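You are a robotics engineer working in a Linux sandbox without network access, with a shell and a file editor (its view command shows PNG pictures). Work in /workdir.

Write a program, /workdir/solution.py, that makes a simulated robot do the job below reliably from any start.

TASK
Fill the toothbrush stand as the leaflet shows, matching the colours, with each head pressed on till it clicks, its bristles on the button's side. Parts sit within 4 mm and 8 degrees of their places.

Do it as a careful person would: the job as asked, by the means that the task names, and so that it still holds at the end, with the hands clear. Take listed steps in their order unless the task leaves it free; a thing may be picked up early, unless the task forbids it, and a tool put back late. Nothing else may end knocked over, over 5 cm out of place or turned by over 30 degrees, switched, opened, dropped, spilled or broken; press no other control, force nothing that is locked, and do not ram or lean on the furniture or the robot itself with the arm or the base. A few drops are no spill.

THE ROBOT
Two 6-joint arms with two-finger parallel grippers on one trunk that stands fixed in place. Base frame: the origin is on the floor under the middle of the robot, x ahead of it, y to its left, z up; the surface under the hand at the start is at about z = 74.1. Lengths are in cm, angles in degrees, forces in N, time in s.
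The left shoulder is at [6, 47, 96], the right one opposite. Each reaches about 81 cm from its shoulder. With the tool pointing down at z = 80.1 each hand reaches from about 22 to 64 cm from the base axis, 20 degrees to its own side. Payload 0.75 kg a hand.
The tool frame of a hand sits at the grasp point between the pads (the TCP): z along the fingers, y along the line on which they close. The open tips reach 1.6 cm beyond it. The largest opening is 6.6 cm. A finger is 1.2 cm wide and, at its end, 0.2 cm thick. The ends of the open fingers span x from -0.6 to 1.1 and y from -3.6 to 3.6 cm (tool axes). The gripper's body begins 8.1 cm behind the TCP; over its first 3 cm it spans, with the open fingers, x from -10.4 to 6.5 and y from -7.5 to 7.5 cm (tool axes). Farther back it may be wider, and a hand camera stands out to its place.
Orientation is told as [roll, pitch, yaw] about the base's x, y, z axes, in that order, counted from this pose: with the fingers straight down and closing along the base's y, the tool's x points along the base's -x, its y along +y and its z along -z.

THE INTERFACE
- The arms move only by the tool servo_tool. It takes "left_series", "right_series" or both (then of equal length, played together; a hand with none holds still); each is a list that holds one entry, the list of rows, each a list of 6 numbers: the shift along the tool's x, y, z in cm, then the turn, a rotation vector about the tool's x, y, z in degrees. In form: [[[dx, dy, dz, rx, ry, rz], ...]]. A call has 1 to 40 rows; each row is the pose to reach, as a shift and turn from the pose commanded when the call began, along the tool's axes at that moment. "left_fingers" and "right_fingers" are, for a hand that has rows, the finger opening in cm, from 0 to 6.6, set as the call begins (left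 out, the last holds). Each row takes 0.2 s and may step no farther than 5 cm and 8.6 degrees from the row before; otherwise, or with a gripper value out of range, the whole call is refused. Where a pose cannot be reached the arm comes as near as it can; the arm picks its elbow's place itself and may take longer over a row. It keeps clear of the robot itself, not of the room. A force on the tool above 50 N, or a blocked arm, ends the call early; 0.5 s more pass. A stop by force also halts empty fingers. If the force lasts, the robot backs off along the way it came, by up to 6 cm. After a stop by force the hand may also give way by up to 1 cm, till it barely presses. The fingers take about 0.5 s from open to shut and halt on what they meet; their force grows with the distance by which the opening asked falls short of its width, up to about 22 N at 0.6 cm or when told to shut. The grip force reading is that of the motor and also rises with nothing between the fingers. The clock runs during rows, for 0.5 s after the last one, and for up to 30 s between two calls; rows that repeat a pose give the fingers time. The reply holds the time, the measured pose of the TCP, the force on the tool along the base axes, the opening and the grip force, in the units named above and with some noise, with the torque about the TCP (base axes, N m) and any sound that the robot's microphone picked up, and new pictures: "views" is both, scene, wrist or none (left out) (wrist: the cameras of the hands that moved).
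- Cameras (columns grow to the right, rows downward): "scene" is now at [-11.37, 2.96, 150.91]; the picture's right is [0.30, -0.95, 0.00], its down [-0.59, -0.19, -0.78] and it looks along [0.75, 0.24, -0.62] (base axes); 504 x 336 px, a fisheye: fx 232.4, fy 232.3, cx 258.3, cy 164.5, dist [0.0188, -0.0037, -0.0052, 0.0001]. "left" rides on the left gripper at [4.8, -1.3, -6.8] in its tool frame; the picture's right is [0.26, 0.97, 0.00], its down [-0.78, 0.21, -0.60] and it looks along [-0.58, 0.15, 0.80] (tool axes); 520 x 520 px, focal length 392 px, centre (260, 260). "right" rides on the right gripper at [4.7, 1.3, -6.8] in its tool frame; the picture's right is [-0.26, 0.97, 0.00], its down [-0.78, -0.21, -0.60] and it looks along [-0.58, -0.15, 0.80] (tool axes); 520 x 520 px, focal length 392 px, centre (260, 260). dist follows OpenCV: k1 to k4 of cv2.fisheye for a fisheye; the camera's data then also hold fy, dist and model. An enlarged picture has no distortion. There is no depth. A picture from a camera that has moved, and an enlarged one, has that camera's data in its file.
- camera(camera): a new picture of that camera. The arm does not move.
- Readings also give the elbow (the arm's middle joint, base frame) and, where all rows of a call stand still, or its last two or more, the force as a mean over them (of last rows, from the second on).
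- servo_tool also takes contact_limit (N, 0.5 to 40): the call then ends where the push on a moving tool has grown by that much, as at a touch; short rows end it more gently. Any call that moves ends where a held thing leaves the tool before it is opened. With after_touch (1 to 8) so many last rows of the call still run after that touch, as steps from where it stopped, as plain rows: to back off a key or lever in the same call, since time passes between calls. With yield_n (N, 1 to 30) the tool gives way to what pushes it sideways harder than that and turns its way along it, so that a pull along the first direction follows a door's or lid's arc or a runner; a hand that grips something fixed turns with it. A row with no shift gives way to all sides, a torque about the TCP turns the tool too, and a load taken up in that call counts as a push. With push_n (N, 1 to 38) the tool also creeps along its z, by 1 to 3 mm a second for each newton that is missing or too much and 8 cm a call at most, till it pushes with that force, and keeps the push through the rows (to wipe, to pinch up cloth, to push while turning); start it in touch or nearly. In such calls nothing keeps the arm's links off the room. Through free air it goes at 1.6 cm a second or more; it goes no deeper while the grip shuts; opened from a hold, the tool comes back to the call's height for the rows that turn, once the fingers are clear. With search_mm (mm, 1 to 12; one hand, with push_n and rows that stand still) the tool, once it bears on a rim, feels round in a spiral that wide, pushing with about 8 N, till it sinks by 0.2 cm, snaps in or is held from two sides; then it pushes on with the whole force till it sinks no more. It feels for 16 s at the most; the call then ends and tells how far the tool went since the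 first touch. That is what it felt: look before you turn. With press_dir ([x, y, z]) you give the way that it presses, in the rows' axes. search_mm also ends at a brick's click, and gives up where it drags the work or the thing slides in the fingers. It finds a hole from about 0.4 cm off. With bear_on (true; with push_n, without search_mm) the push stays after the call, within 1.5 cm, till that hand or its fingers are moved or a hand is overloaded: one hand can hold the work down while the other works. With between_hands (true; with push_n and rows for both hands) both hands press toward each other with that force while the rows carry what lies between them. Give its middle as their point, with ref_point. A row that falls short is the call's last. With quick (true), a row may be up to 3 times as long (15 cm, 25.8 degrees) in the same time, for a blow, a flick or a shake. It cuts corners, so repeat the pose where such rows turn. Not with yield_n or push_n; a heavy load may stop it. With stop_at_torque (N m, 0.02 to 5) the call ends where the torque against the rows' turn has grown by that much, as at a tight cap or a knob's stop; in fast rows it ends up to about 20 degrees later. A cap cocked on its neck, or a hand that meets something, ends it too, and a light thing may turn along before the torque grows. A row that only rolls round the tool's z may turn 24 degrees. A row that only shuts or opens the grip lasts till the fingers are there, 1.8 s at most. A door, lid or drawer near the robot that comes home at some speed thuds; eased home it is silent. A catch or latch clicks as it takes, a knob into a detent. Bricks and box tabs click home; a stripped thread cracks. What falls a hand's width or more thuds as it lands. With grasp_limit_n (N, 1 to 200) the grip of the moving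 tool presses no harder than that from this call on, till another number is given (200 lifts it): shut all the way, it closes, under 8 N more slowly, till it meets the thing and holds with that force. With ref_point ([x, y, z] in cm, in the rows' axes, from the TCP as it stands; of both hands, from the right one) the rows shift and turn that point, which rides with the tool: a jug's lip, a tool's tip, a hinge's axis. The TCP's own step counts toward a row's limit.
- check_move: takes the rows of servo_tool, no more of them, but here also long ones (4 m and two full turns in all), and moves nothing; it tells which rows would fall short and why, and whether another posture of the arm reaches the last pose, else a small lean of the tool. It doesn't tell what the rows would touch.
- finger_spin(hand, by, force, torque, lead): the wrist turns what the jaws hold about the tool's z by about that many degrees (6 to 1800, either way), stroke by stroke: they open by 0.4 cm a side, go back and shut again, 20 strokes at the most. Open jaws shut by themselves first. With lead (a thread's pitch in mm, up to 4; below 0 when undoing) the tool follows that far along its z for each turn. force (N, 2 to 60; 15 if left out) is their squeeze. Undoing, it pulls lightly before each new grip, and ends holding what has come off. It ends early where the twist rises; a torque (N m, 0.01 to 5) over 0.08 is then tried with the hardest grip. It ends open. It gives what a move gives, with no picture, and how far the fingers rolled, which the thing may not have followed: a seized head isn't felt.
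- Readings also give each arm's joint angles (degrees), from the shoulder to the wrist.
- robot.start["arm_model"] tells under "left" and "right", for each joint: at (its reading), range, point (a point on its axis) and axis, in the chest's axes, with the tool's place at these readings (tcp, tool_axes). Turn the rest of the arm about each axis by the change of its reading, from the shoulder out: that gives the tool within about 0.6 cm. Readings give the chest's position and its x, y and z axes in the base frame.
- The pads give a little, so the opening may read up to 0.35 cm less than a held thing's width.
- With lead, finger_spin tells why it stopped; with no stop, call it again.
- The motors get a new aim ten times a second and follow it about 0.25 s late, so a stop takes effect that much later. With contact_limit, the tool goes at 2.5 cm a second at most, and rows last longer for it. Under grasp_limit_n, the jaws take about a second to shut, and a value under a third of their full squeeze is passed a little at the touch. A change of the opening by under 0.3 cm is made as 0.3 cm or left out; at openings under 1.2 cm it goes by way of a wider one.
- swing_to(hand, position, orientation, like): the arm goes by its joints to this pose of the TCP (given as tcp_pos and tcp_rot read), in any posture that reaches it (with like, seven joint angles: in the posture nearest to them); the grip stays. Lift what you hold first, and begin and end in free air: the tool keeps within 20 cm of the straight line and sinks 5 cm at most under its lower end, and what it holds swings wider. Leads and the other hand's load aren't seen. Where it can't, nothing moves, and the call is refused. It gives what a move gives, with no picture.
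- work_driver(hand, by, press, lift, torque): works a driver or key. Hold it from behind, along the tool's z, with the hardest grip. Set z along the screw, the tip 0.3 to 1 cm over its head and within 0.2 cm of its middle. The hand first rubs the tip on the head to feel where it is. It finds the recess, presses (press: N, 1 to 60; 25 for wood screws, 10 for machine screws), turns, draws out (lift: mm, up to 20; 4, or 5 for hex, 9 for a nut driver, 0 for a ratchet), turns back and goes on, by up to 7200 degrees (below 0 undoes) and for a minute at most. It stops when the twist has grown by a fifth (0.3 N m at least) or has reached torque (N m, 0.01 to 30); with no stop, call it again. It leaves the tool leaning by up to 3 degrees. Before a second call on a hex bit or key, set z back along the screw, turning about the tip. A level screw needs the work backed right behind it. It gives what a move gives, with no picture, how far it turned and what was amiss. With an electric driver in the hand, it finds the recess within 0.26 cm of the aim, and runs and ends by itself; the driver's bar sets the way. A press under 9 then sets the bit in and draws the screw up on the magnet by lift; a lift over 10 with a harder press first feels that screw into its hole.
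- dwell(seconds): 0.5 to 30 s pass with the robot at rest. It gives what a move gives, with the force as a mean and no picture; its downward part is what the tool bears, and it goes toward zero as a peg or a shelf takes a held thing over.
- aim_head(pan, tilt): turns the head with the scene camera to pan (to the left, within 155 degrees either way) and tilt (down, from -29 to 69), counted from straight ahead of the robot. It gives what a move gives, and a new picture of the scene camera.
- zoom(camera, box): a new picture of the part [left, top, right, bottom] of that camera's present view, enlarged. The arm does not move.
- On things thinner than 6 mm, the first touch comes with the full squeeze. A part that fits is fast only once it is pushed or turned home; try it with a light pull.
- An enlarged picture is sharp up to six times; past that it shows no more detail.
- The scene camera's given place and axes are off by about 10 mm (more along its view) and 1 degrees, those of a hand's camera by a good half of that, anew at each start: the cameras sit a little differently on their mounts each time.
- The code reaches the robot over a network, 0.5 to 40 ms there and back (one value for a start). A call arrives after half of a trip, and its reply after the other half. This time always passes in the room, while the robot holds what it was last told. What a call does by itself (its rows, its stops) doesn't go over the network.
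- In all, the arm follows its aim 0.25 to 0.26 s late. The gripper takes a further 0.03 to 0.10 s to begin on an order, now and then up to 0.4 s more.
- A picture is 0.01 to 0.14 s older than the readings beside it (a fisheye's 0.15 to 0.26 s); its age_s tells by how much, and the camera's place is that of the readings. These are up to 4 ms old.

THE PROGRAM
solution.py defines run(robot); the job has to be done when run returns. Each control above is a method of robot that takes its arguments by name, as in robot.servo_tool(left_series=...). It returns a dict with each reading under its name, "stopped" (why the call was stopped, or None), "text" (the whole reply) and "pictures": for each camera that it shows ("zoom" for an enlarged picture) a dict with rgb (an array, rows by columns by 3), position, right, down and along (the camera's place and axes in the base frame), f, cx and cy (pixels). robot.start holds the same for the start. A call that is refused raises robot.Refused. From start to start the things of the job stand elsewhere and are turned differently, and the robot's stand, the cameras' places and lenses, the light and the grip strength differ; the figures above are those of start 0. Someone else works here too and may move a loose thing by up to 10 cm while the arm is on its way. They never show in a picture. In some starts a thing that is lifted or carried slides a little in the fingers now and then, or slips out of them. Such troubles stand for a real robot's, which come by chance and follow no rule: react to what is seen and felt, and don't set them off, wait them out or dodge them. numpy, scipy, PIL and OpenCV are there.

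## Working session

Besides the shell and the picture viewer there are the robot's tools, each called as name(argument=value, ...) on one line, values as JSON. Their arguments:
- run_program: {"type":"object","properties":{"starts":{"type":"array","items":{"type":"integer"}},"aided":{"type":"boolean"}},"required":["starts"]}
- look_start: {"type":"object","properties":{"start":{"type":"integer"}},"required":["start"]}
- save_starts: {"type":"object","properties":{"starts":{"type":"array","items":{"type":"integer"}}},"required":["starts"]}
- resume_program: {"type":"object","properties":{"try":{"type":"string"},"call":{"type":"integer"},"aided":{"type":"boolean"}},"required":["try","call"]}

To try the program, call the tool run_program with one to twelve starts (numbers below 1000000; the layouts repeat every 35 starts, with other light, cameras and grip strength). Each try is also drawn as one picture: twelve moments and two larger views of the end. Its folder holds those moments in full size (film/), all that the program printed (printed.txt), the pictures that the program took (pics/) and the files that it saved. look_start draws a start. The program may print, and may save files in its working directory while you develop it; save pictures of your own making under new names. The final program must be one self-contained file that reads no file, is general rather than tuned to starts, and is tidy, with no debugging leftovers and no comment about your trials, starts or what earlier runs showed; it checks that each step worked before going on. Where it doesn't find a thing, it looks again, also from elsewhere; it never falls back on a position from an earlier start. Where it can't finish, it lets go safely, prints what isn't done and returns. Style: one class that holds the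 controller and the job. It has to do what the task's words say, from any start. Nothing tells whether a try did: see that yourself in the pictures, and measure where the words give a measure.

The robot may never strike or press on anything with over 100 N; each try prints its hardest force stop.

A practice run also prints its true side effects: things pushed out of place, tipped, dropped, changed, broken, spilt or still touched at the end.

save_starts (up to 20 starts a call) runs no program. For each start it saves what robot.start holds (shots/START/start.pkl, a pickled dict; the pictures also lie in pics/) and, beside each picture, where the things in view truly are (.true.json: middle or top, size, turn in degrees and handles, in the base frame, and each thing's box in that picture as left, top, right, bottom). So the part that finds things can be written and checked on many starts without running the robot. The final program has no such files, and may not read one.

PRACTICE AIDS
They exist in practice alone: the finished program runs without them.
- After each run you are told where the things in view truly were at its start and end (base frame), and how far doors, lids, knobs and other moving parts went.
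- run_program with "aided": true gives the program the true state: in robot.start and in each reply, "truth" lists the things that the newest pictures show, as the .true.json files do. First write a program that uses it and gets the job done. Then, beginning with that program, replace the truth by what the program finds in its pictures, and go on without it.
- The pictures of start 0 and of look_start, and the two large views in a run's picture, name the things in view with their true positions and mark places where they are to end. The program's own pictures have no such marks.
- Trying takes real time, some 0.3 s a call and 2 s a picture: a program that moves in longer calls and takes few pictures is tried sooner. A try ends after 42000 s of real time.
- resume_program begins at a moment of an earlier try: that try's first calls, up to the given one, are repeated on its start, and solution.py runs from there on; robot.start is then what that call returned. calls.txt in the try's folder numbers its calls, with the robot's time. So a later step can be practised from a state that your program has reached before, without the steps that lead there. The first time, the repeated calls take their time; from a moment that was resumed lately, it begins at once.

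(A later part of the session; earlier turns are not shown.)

View /tmp/m.png

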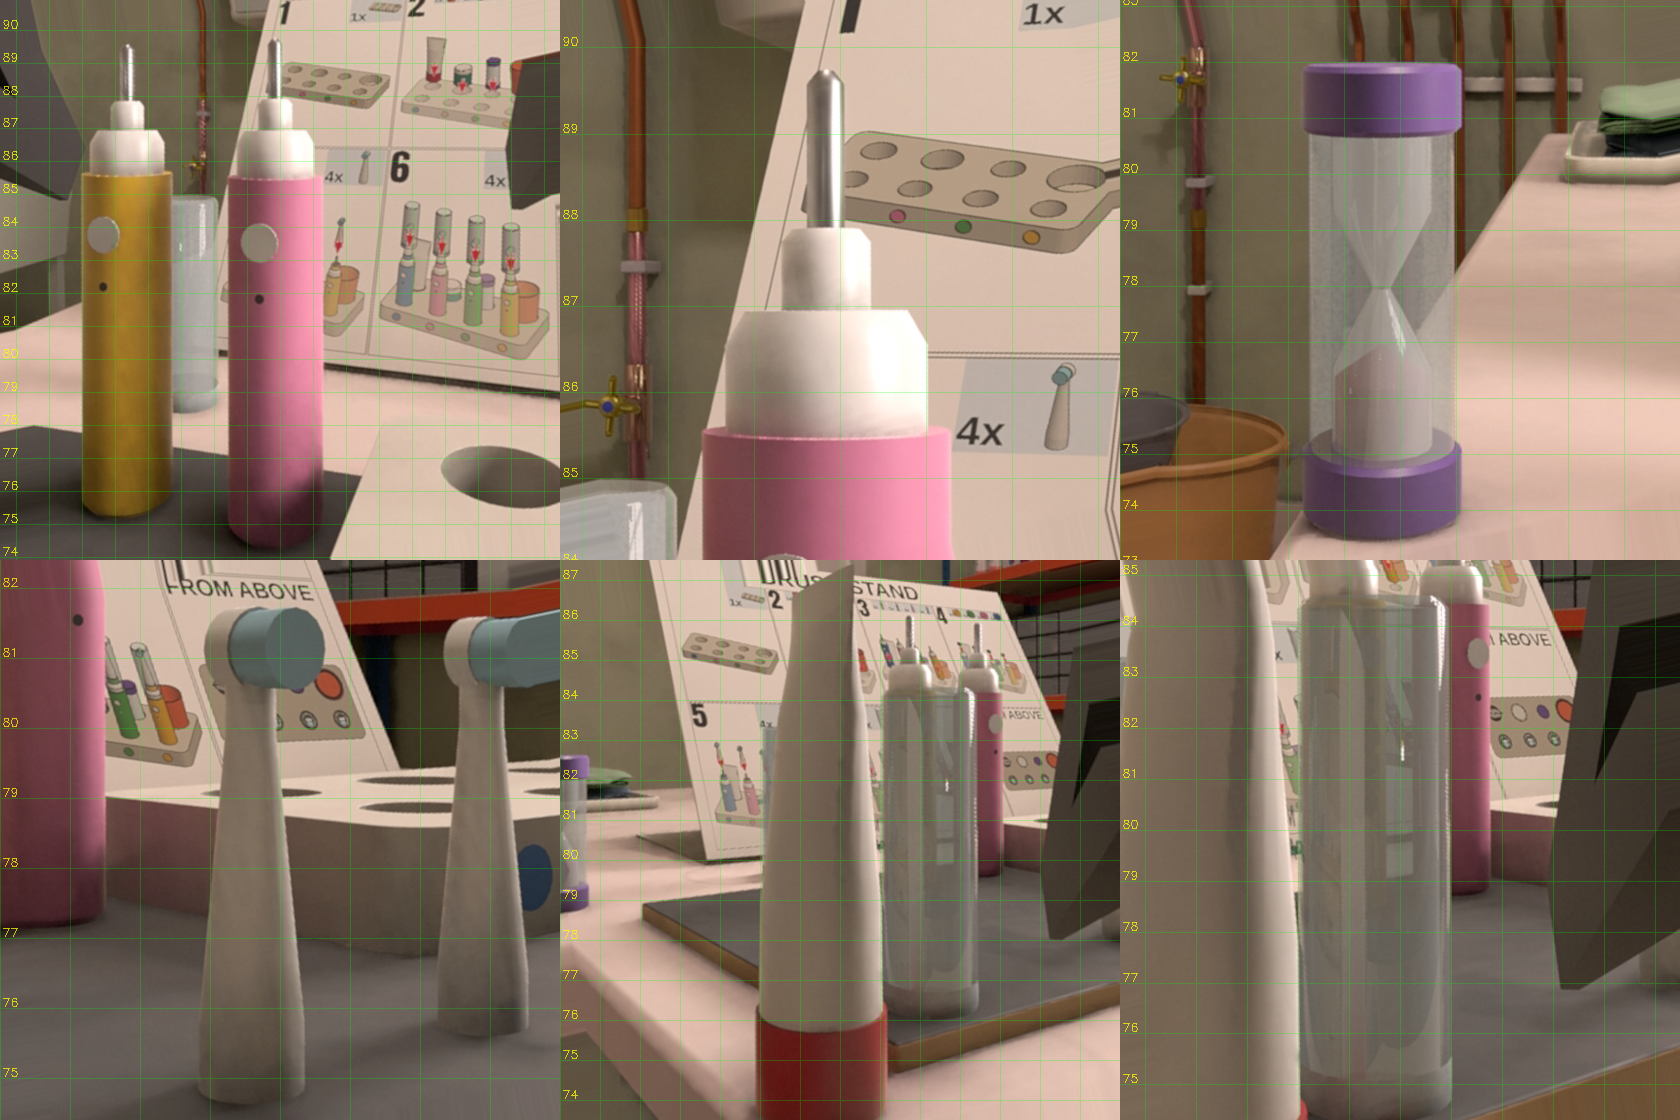

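View /tmp/m2.png

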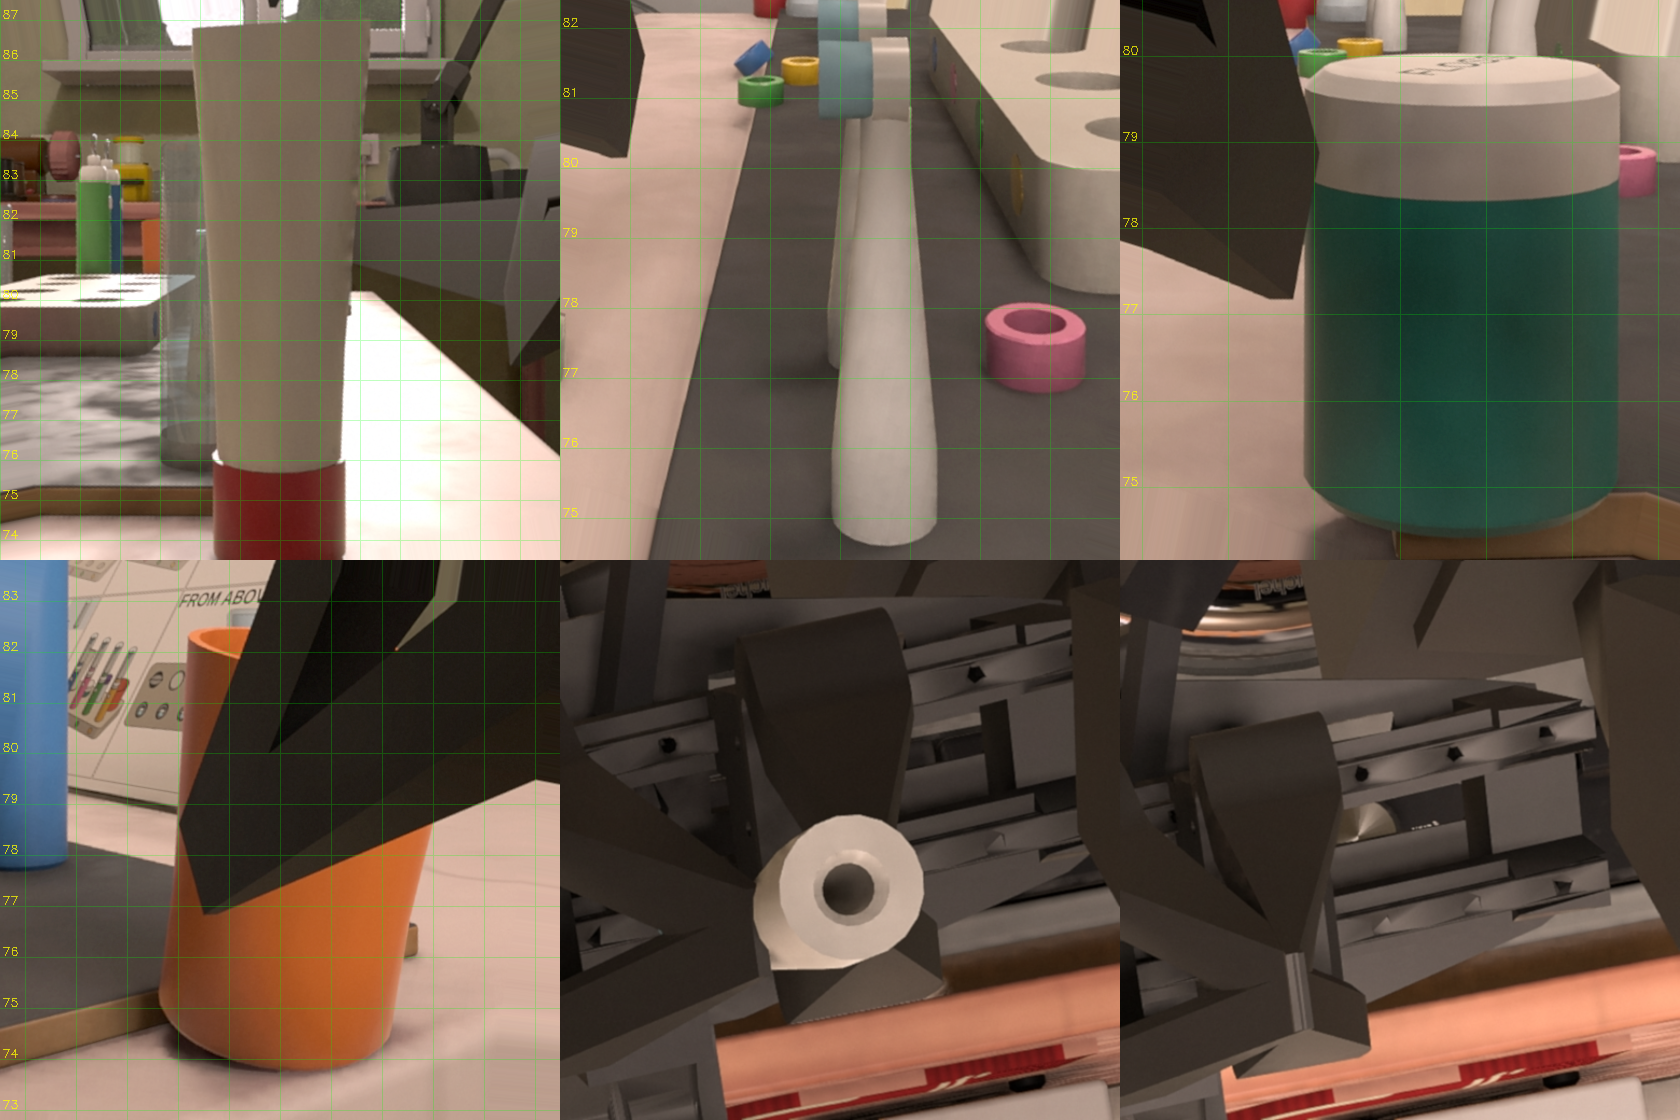

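```bash
cd /workdir && ls && cat exp/base.py
```

```text
exp
pics
runs
shots
solution.py
start0
tools
import numpy as np, json, pickle, time
from scipy.spatial.transform import Rotation as Ro
R0=np.diag([-1.,1,-1])
def rot(rpy): return Ro.from_euler('xyz',rpy,degrees=True).as_matrix()@R0
def Rx(a): c,s=np.cos(a),np.sin(a); return np.array([[1,0,0],[0,c,-s],[0,s,c]])
def Ry(a): c,s=np.cos(a),np.sin(a); return np.array([[c,0,s],[0,1,0],[-s,0,c]])
def Rz(a): c,s=np.cos(a),np.sin(a); return np.array([[c,-s,0],[s,c,0],[0,0,1]])
def pose(R,p): T=np.eye(4); T[:3,:3]=R; T[:3,3]=p; return T
SG={'left':-1.,'right':1.}
LU=np.hypot(5.955,30); AU=np.arctan2(5.955,30); LF=30.; LT=19.98
def fk(h,q):
    q=np.radians(q); s=SG[h]
    R=Rz(s*q[0])@Ry(q[1]); p=np.array([6,-47*s,96.])+R@[5.955,0,30]
    R=R@Ry(q[2]); p=p+R@[0,0,LF]
    R=R@Rz(s*q[3])@Ry(q[4])@Rz(s*q[5])
    return pose(R,p+R[:,2]*LT)
def ik(h,T,near=None):
    s=SG[h]; w=T[:3,3]-LT*T[:3,2]-[6,-47*s,96.]
    a=np.arctan2(w[1],w[0]); d=np.linalg.norm(w)
    c=(d*d-LU*LU-LF*LF)/(2*LU*LF)
    if abs(c)>1: return None
    e=np.arccos(c); b=np.arctan2(np.hypot(w[0],w[1]),w[2])-np.arctan2(LF*np.sin(e),LU+LF*c)
    q2=b-AU; q3=e+AU
    M=(Rz(a)@Ry(q2+q3)).T@T[:3,:3]
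    q5=np.arccos(np.clip(M[2,2],-1,1)); q4=np.arctan2(M[1,2],M[0,2]); q6=np.arctan2(M[2,1],-M[2,0])
    A=np.degrees([s*a,q2,q3,s*q4,q5,s*q6]); B=A.copy(); B[3]=(A[3]+360)%360-180; B[5]=(A[5]+360)%360-180; B[4]*=-1
    if near is None: return A
    return A if np.abs(A-near).sum()<np.abs(B-near).sum() else B
def fish(c,x,y):
    r=np.hypot(x,y)+1e-12; th=np.arctan(r); k=c['dist']; td=th*(1+k[0]*th**2+k[1]*th**4+k[2]*th**6+k[3]*th**8)
    return c['cx']+c['f']*td*x/r, c['cy']+c['fy']*td*y/r
def proj(c,P):
    d=np.array(P)-c['position']; x,y,z=d@c['right'],d@c['down'],d@c['along']
    if 'dist' in c: return fish(c,x/z,y/z)
    return c['cx']+c['f']*x/z,c['cy']+c['f']*y/z
def tool(p,az,tilt,roll=0):
    return pose(Rz(np.radians(az))@Ry(np.radians(180-tilt))@Rz(np.radians(roll)),p)
class Bot:
    def __init__(s,robot):
        s.robot=robot; s.st=dict(robot.start); s.log=[]; s.rec('start',{},robot.start); s.cam=dict(robot.start['pictures'])
        s.cmd={h:s.T(h) for h in SG}
    def rec(s,name,kw,r):
        d={k:v for k,v in r.items() if k!='pictures'}; d['pictures']={k:{a:b for a,b in v.items() if a!='rgb'} for k,v in r.get('pictures',{}).items()}
        s.log.append((name,kw,d,time.time()))
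    def save(s): pickle.dump(s.log,open('log.pkl','wb'))
    def call(s,name,**kw):
        r=getattr(s.robot,name)(**kw); s.rec(name,kw,r); s.st.update(r); s.cam.update(r.get('pictures',{})); return r
    def q(s,h): return np.delete(np.array(s.st[h+'_joint angles']),2)
    def T(s,h): return pose(rot(s.st[h+'_tcp_rot']),s.st[h+'_tcp_pos'])
    def rows(s,h,Ts):
        I=np.linalg.inv(s.cmd[h]); out=[]
        for T in Ts:
            D=I@T; out.append([float(v) for v in D[:3,3]]+[float(v) for v in Ro.from_matrix(D[:3,:3]).as_rotvec(degrees=True)])
        return out
    def servo(s,h,Ts,fingers=None,**kw):
        for i in range(0,len(Ts),40):
            a=dict(kw); a[h+'_series']=[s.rows(h,Ts[i:i+40])]
            if fingers is not None: a[h+'_fingers']=fingers
            r=s.call('servo_tool',**a); s.cmd[h]=Ts[i:i+40][-1]; s.log[-1][2]['cmd']=s.cmd[h]
            ex_=[t for t in r['text'].split('\n') if not t.startswith(('time_s','left_','right_','chest','head','left joints','right joints'))]
            if ex_: print(len(s.log)-1,ex_,s.q(h),Ts[-1][:3,3].round(1))
            if r['stopped'] or 'out of reach' in r['text']: print('STOP',r['stopped']); s.cmd[h]=s.T(h); break
        return r
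    def goq(s,h,q1,step=3.,**kw):
        q0=ik(h,s.cmd[h],s.q(h)); q1=np.array(q1,float)
        if q0 is None: q0=s.q(h)
        n=max(2,int(np.abs(q1-q0).max()/step)+1)
        while True:
            Ts=[fk(h,q0+(q1-q0)*k/n) for k in range(n+1)]
            if all(np.linalg.norm(a[:3,3]-b[:3,3])<4 and Ro.from_matrix(a[:3,:3].T@b[:3,:3]).magnitude()<.13 for a,b in zip(Ts,Ts[1:])): break
            n+=2
        return s.servo(h,Ts[1:],**kw)
    def go(s,h,T,**kw): return s.goq(h,ik(h,T,s.q(h)),**kw)
    def line(s,h,T,step=1.,**kw):
        A=s.cmd[h]; rv=Ro.from_matrix(A[:3,:3].T@T[:3,:3]).as_rotvec()
        n=int(max(np.linalg.norm(T[:3,3]-A[:3,3])/step,np.linalg.norm(rv)/.07))+1
        return s.servo(h,[pose(A[:3,:3]@Ro.from_rotvec(rv*k/n).as_matrix(),A[:3,3]+(T[:3,3]-A[:3,3])*k/n) for k in range(1,n+1)],**kw)
    def park(s,h):
        q=s.q(h); s.goq(h,[q[0],-25,100,0,100,q[5]],step=5); s.goq(h,[-20,-25,100,0,100,0],step=6)
    def zoom(s,cam,P,w):
        u,v=proj(s.cam[cam],P); return s.call('zoom',camera=cam,box=[int(u-w),int(v-w),int(u+w),int(v+w)])
```

```bash
cd /workdir && cat exp/vis.py && cat exp/cal4.py && cat exp/c0.py && cat solution.py | tail -60
```

```text
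import sys,glob,json,numpy as np,cv2,pickle
sys.path.insert(0,'/workdir/exp')
from base import *
from scipy.optimize import least_squares
np.set_printoptions(precision=2,suppress=True,linewidth=200)
def load(f):
    c=json.load(open(f[:-3]+'json')); c['rgb']=cv2.imread(f)[...,::-1].copy()
    R=np.array([c['right'],c['down'],c['along']]).T; u,_,v=np.linalg.svd(R)
    c['T']=pose(u@v,c['position']); return c
def pr(c,P,T=None):
    T=c['T'] if T is None else T
    d=(P-T[:3,3])@T[:3,:3]; return d[...,:2]/d[...,2:]*c['f']+[c['cx']-.5,c['cy']-.5]
def ray(c,uv,T=None):
    T=c['T'] if T is None else T
    uv=np.array(uv,float); d=np.concatenate([(uv-[c['cx']-.5,c['cy']-.5])/c['f'],np.ones(uv.shape[:-1]+(1,))],-1); return d@T[:3,:3].T
def onz(c,uv,z,T=None):
    T=c['T'] if T is None else T
    d=ray(c,uv,T); return T[:3,3]+d*((z-T[2,3])/d[...,2:])
def samp(im,uv): 
    sh=uv.shape[:-1]; m=uv.reshape(-1,sh[-1],2).astype(np.float32)
    return cv2.remap(im,m,None,cv2.INTER_LINEAR,borderMode=cv2.BORDER_REPLICATE).reshape(sh+im.shape[2:])
def ex(x): return pose(Ro.from_rotvec(x[3:6],degrees=True).as_matrix(),x[:3])
def lg(T): return np.r_[T[:3,3],Ro.from_matrix(T[:3,:3]).as_rotvec(degrees=True)]
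HOLES=np.array([[-3.05,9.9,1.6],[-3.05,3.3,1.6],[-3.05,-3.3,1.6],[-3.05,-9.9,1.6],[3.05,9.9,1.75],[3.05,3.3,2.0],[3.05,-3.3,1.6],[3.05,-9.9,2.6]])
ANG=np.linspace(0,2*np.pi,32,endpoint=False); CIR=np.stack([np.cos(ANG),np.sin(ANG),0*ANG],1)
def rims(S,sc,grow=0,H=HOLES):
    P=np.c_[H[:,:2],np.zeros(8)][:,None]+(H[:,2,None,None]+grow)*CIR
    return (sc*P.reshape(-1,3))@S[:3,:3].T+S[:3,3]
def coarse(c,S,sc,rng=70,rolls=(-6,-3,0,3,6)):
    g=np.log(cv2.GaussianBlur(c['rgb'].mean(2).astype(np.float32),(0,0),1.5)+20); best=(-1e9,)
    sh=np.stack(np.meshgrid(np.arange(-rng,rng+1,3.),np.arange(-rng,rng+1,3.)),-1).reshape(-1,1,2)
    for roll in rolls:
      for dz in (-1.5,0,1.5):
        T=c['T']@ex([0,0,dz,0,0,roll]); o=pr(c,rims(S,sc,.5)[::2],T); i=pr(c,rims(S,sc,-.5)[::2],T)
        s=np.clip(samp(g,o+sh)-samp(g,i+sh),-.3,.3).mean(1); k=s.argmax()
        if s[k]>best[0]: best=(s[k],T,sh[k,0])
    s,T,sh=best; P=rims(S,sc); uv=pr(c,P,T)+sh
    x=least_squares(lambda x:np.r_[(pr(c,P,T@ex(x))-uv).ravel()*.05,x[:3]],np.zeros(6)).x
    return s,T@ex(x)
def edges(c,S,sc,T,w):
    g=cv2.GaussianBlur(c['rgb'].mean(2).astype(np.float32),(0,0),.6)
    P=rims(S,sc); uv=pr(c,P,T); t=uv.reshape(8,-1,2); t=(np.roll(t,-1,1)-np.roll(t,1,1)).reshape(-1,2); n=np.c_[t[:,1],-t[:,0]]; n/=np.linalg.norm(n,axis=1)[:,None]
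    n*=np.sign(((pr(c,rims(S,sc,.1),T)-uv)*n).sum(1))[:,None]
    o=np.arange(-w-1,w+1.1,.5); p=samp(g,uv[:,None]+o[:,None]*n[:,None]); d=p[:,4:]-p[:,:-4]; k=np.clip(d.argmax(1),1,d.shape[1]-2); i=np.arange(len(k))
    a,b,e=d[i,k-1],d[i,k],d[i,k+1]; off=o[k+2]+.5*np.clip(.5*(a-e)/(a-2*b+e-1e-6),-1,1)
    q=uv+n*off[:,None]; ok=(b>10)&(q>3).all(1)&(q<c['rgb'].shape[0]-4).all(1)
    return q,n,ok
def refine(c,S,sc,T):
    P=rims(S,sc)
    for w in (8,5,3,2):
        q,n,ok=edges(c,S,sc,T,w)
        r=least_squares(lambda x:((pr(c,P,T@ex(x))-q)*n).sum(1)[ok],np.zeros(6),loss='cauchy',f_scale=w/6); T=T@ex(r.x)
    e=((pr(c,P,T)-q)*n).sum(1); ok&=np.abs(e)<1
    return T,q,n,ok,np.sqrt((e[ok]**2).mean())
def qq(d,h):
    q=np.delete(d[h+'_joint angles'],2); T=pose(rot(d[h+'_tcp_rot']),d[h+'_tcp_pos'])
    return least_squares(lambda x:np.r_[(x-q)/.03,lg(np.linalg.inv(T)@fk(h,x))/[.003,.003,.003,.03,.03,.03]],q).x
def plot(series,W=1500,H=170,title=''):
    im=np.full((H,W,3),255,np.uint8); a=min(np.min(s) for s in series); b=max(np.max(s) for s in series)+1e-9
    if a<0<b: y=int(H-6-(0-a)/(b-a)*(H-12)); cv2.line(im,(0,y),(W,y),(200,200,200))
    for s,col in zip(series,[(255,0,0),(0,0,255),(0,150,0),(0,0,0)]):
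        p=np.c_[np.linspace(50,W-5,len(s)),H-6-(np.array(s)-a)/(b-a)*(H-12)].astype(np.int32); cv2.polylines(im,[p],False,col)
    cv2.putText(im,'%.2f %s'%(b,title),(0,12),0,.4,(0,0,0)); cv2.putText(im,'%.2f'%a,(0,H-3),0,.4,(0,0,0)); im[-1]=0
    return im
import sys; sys.path.insert(0,'exp')
from cal3 import *
def fk2(h,q,E):
    q=np.radians(q); s=SG[h]; I=np.eye(3); z=np.zeros(3)
    return pose(I,[6,-47*s,96.])@ex(E[0])@pose(Rz(s*q[0]),z)@ex(E[1])@pose(Ry(q[1]),z)@pose(I,[5.955,0,30])@ex(E[2])@pose(Ry(q[2]),z)@pose(I,[0,0,30])@ex(E[3])@pose(Rz(s*q[3]),z)@ex(E[4])@pose(Ry(q[4]),z)@ex(E[5])@pose(Rz(s*q[5]),[0,0,LT])
def fit(S,sc,obs,sig,show=False):
    M={h:np.linalg.inv(o['Tt'])@o['c']['T'] for o in obs for h in [o['h']]}
    for o in obs: o['qq']=ik(o['h'],o['c']['T']@np.linalg.inv(M[o['h']]),o['q'])
    sg=np.r_[5,5,5,0,0,5,5,sig.ravel(),sig.ravel()]; on=sg>0
    def res(y,raw=False):
        x=np.zeros(len(sg)); x[on]=y
        S1=S@ex(x[:6]); s1=sc*(1+x[6]/100); out=[]
        for o in obs:
            p=x[7:].reshape(2,-1,6)[int(o['h']=='right')]
            T=fk2(o['h'],o['qq']+p[7]*o['tau'],p)@M[o['h']]@ex(p[6])
            C=np.linalg.inv(S1)@T; C[:3,3]/=s1; e=lg(np.linalg.inv(o['C'])@C)
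            if raw:
                Ct=o['C'].copy(); Ct[:3,3]*=s1; D=T@np.linalg.inv(Ct); A=Rz(SG[o['h']]*np.radians(o['q'][0])); out.append(np.r_[A.T@(D[:3,3]-S1[:3,3]),o['lag'][0]])
            else: out.append(o['W']@e)
        if raw: return np.array(out)
        return np.r_[np.concatenate(out),y/sg[on]]
    r=least_squares(res,np.zeros(on.sum()),max_nfev=8); x=np.zeros(len(sg)); x[on]=r.x
    print('chi',np.sqrt((r.fun[:6*len(obs)]**2).mean()).round(2),res(r.x,True).std(0).round(3)[:3].tolist(),'stand',x[:7])
    if show:
        for a,b in zip(*x[7:].reshape(2,-1,6)): print('   ',a,b)
        e=res(r.x,True); print((e[:,1]*100).round(0).astype(int)); print(np.sign(e[:,3]).astype(int))
for d in sys.argv[1:]:
    a=prep(d)
    sig=np.zeros((8,6)); sig[0,5]=sig[1,4]=sig[2,4]=sig[3,5]=sig[4,4]=sig[5,5]=5; sig[6]=1; fit(*a,sig)
    sig[0,3:5]=1; fit(*a,sig)
    sig[0,:3]=.3; fit(*a,sig)
    sig[7]=1; fit(*a,sig)
    sig[sig==0]=.3; fit(*a,sig,True)
OFF={'left':np.array([1.25,.32,.02,-4.41,-.9,-.94]),'right':np.array([1.18,.24,-.46,-1.8,-1.88,1.57])}
MT={'left':[-.66,-.7,-.84,.26,-.19,-.03],'right':[-.32,.26,-.41,.03,-.15,0]}
def ex(x): return pose(Ro.from_rotvec(x[3:6],degrees=True).as_matrix(),x[:3])
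def truecam(b,h,c):
    K=pose(np.array([c['right'],c['down'],c['along']]).T,c['position']); q=ik(h,b.T(h),b.q(h))
    return fk(h,q+OFF[h])@np.linalg.inv(b.T(h))@K@ex(MT[h])
def nom(h,T): return fk(h,ik(h,T)-OFF[h])
SH=[]
def zoomat(b,h,P,size):
    c=b.cam[h]; K=truecam(b,h,c); d=(np.array(P)-K[:3,3])@K[:3,:3]; w=min(259,max(44,size/2/d[2]*c['f'])); u,v=np.clip(d[:2]/d[2]*c['f']+260,w,520-w)
    b.call('zoom',camera=h,box=[u-w,v-w,u+w,v+w]); SH.append((K,np.array(P),size))
def settle(b,h,T):
    N=nom(h,T); C=N.copy()
    for k in range(4):
        U=C.copy(); U[2,3]+=3; b.servo(h,[U,U]+[pose(C[:3,:3],C[:3,3]+[0,0,z]) for z in (2,1,.5,.2,0,0)])
        e=N[:3,3]-b.T(h)[:3,3]; C=C.copy(); C[:3,3]+=e; print(e.round(2))
        return s.servo(h,Ts[1:],**kw)
    def go(s,h,T,**kw): return s.goq(h,ik(h,T,s.q(h)),**kw)
    def line(s,h,T,step=1.,**kw):
        A=s.cmd[h]; rv=Ro.from_matrix(A[:3,:3].T@T[:3,:3]).as_rotvec()
        n=int(max(np.linalg.norm(T[:3,3]-A[:3,3])/step,np.linalg.norm(rv)/.07))+1
        return s.servo(h,[pose(A[:3,:3]@Ro.from_rotvec(rv*k/n).as_matrix(),A[:3,3]+(T[:3,3]-A[:3,3])*k/n) for k in range(1,n+1)],**kw)
    def park(s,h):
        q=s.q(h); s.goq(h,[q[0],-25,100,0,100,q[5]],step=5); s.goq(h,[-20,-25,100,0,100,0],step=6)
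    def zoom(s,cam,P,w):
        u,v=proj(s.cam[cam],P); return s.call('zoom',camera=cam,box=[int(u-w),int(v-w),int(u+w),int(v+w)])
OFF={'left':np.array([1.25,.32,.02,-4.41,-.9,-.94]),'right':np.array([1.18,.24,-.46,-1.8,-1.88,1.57])}
MT={'left':[-.66,-.7,-.84,.26,-.19,-.03],'right':[-.32,.26,-.41,.03,-.15,0]}
def ex(x): return pose(Ro.from_rotvec(x[3:6],degrees=True).as_matrix(),x[:3])
def truecam(b,h,c):
    K=pose(np.array([c['right'],c['down'],c['along']]).T,c['position']); q=ik(h,b.T(h),b.q(h))
    return fk(h,q+OFF[h])@np.linalg.inv(b.T(h))@K@ex(MT[h])
def nom(h,T): return fk(h,ik(h,T)-OFF[h])
SH=[]
def zoomat(b,h,P,size):
    c=b.cam[h]; K=truecam(b,h,c); d=(np.array(P)-K[:3,3])@K[:3,:3]; w=min(259,max(44,size/2/d[2]*c['f'])); u,v=np.clip(d[:2]/d[2]*c['f']+260,w,520-w)
    b.call('zoom',camera=h,box=[u-w,v-w,u+w,v+w]); SH.append((K,np.array(P),size))
def settle(b,h,T):
    N=nom(h,T); C=N.copy()
    for k in range(4):
        U=C.copy(); U[2,3]+=3; b.servo(h,[U,U]+[pose(C[:3,:3],C[:3,3]+[0,0,z]) for z in (2,1,.5,.2,0,0)])
        e=N[:3,3]-b.T(h)[:3,3]; C=C.copy(); C[:3,3]+=e; print(e.round(2))
def run(robot):
    b=Bot(robot)
    try: go(b)
    finally: b.save(); pickle.dump(SH,open('sh.pkl','wb'))
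def go(b):
    for h in SG: b.park(h)
    h='left'
    def probe(a,e):
        r=b.call('check_move',left_series=[b.rows(h,[tool(a,0,0)]+[tool(np.array(a)+np.array(e)*k,0,0) for k in range(1,36)])]); print(a,e,r['text'][:260].replace('\n',' '))
    probe([14,25,108],[0,0,-1]); probe([8,25,108],[0,0,-1]); probe([30,25,80],[-.5,0,0]); probe([30,47,80],[-.5,0,0]); probe([30,47,90],[-.5,0,0]); probe([30,5,100],[-1,0,0]); probe([30,5,80],[-.5,0,0])
    def shots(h,T,items):
        T=nom(h,T); up=T.copy(); up[2,3]=100
        b.goq(h,ik(h,up),step=5); b.line(h,T); b.call('dwell',seconds=1); b.call('camera',camera=h)
        for P,size in items: zoomat(b,h,P,size)
        b.line(h,up)
    shots('left',tool([37,14,87],0,54),[([48.6,16,82.4],17),([48.6,16,87.3],6.5)])
    shots('left',tool([44,38,81],0,54),[([59.4,36.9,78.1],10)])
    shots('left',tool([29,30,80],-60,50),[([35.5,22.5,78.4],8)])
    shots('left',tool([26,46,81],-50,45),[([33.8,39.2,80.5],14),([35.4,33.7,79.8],11)])
    shots('left',tool([36,52,82],-100,54),[([33.8,39.2,80.5],14)])
    b.goq('left',[-20,-25,100,0,100,0],step=5)
    shots('right',tool([31.5,-28,83],80,50),[([31.2,-20.3,78.4],8)])
    shots('right',tool([28,-45,81],70,50),[([27.4,-33.7,77.4],6.5),([40.2,-38,78.3],11)])
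    shots('right',tool([33,6,82],50,-15),[([32.9,11.9,75.4],3),([30.9,7.7,75.4],3)]) if ik('right',tool([33,6,100],50,-15)) is not None else 0
    b.goq('right',ik('right',tool([30,-12,100],90,54)),step=5)
    h='left'
    for P,gz,op in (([35.5,22.5,74.9],3,3.),([35.4,33.7,74.9],7,4.5)):
        T=tool(np.array(P)+[0,0,gz],0,25); U=T.copy(); U[2,3]=100; b.goq(h,ik(h,U),step=5,fingers=op); V=T.copy(); V[2,3]+=3; b.line(h,nom(h,V)); settle(b,h,T)
        r=b.servo(h,[b.cmd[h]]*3,fingers=0); print(r['left_width'],r['left_gripper_force']); b.line(h,U)
        b.call('camera',camera=h)
        b.goq(h,ik(h,tool([30,8+gz,99],-90,115)),step=3); b.call('dwell',seconds=1); b.call('camera',camera='right')
        G=fk(h,b.q(h)+OFF[h]); zoomat(b,'right',(G@np.linalg.inv(T)@np.r_[P,1])[:3],op+1)
        b.goq(h,ik(h,U),step=3); b.line(h,nom(h,V)); V[2,3]-=2.8; b.line(h,nom(h,V),step=.4); b.servo(h,[b.cmd[h]]*3,fingers=op); b.line(h,U)
    b.save(); pickle.dump(SH,open('sh.pkl','wb'))
```

View /workdir/start0/pics/000_scene.png

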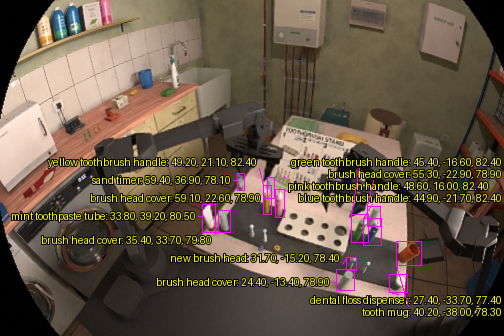

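```bash
cd /workdir && ls runs runs/005_start0 runs/005_start0/pics runs/011_start0/pics; cat tools/mont.py tools/mosaic.py; python3 tools/mosaic.py runs/005_start0 runs/005_start6
```

```text
runs:
003_start0
004_start0
004_start1
004_start2
005_start0
005_start1
005_start18
005_start6
006_start0
006_start6
007_start0
008_start0
009_start0
010_start0
011_start0

runs/005_start0:
calls.txt
film
film.png
log.pkl
pics
printed.txt
solution.py

runs/005_start0/pics:
000_left.json
000_left.png
000_right.json
000_right.png
000_scene.json
000_scene.png
006_scene.json
006_scene.png
007_zoom.json
007_zoom.png
008_zoom.json
008_zoom.png
009_zoom.json
009_zoom.png
010_zoom.json
010_zoom.png
011_zoom.json
011_zoom.png
012_zoom.json
012_zoom.png
013_zoom.json
013_zoom.png
014_zoom.json
014_zoom.png

runs/011_start0/pics:
000_left.json
000_left.png
000_right.json
000_right.png
000_scene.json
000_scene.png
017_left.json
017_left.png
018_zoom.json
018_zoom.png
019_zoom.json
019_zoom.png
026_left.json
026_left.png
027_zoom.json
027_zoom.png
035_left.json
035_left.png
036_zoom.json
036_zoom.png
043_left.json
043_left.png
044_zoom.json
044_zoom.png
045_zoom.json
045_zoom.png
052_left.json
052_left.png
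053_zoom.json
053_zoom.png
061_right.json
061_right.png
062_zoom.json
062_zoom.png
069_right.json
069_right.png
070_zoom.json
070_zoom.png
071_zoom.json
071_zoom.png
086_left.json
086_left.png
092_right.json
092_right.png
093_zoom.json
093_zoom.png
112_left.json
112_left.png
117_right.json
117_right.png
118_zoom.json
118_zoom.png
import sys
from PIL import Image, ImageDraw
def mont(files, out, cols=3, size=None, label=True):
    ims=[Image.open(f).convert('RGB') for f in files]
    if size: ims=[im.resize((size,int(im.height*size/im.width)),Image.LANCZOS) for im in ims]
    w=max(i.width for i in ims); h=max(i.height for i in ims)
    rows=(len(ims)+cols-1)//cols
    M=Image.new('RGB',(w*cols,h*rows))
    for k,(im,f) in enumerate(zip(ims,files)):
        if label: ImageDraw.Draw(im).text((2,2),'/'.join(f.split('/')[-3:]).replace('pics/','').replace('.png',''),fill=(255,255,0))
        M.paste(im,((k%cols)*w,(k//cols)*h))
    M.save(out)
if __name__=='__main__':
    out=sys.argv[1]; cols=int(sys.argv[2]); size=int(sys.argv[3]) or None
    mont(sys.argv[4:],out,cols,size)
import sys,glob,json,numpy as np,cv2,pickle
def mosaic(d,F=1200,W=1720,H=880,files=None):
    M=np.zeros((H,W,3),np.uint8)
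    for f in files or sorted(glob.glob(d+'/pics/*zoom.png'))[:8]:
        c=json.load(open(f[:-3]+'json')); im=cv2.imread(f); k=F/c['f']
        A=np.array([[k,0,W/2-k*c['cx']],[0,k,H/2-k*c['cy']]])
        w=cv2.warpAffine(im,A,(W,H)); m=cv2.warpAffine(np.ones(im.shape[:2],np.float32),A,(W,H))>.99
        M[m]=w[m]
    return M
if __name__=='__main__':
    cv2.imwrite('/tmp/m.png',np.vstack([mosaic(d) for d in sys.argv[1:]]))
```

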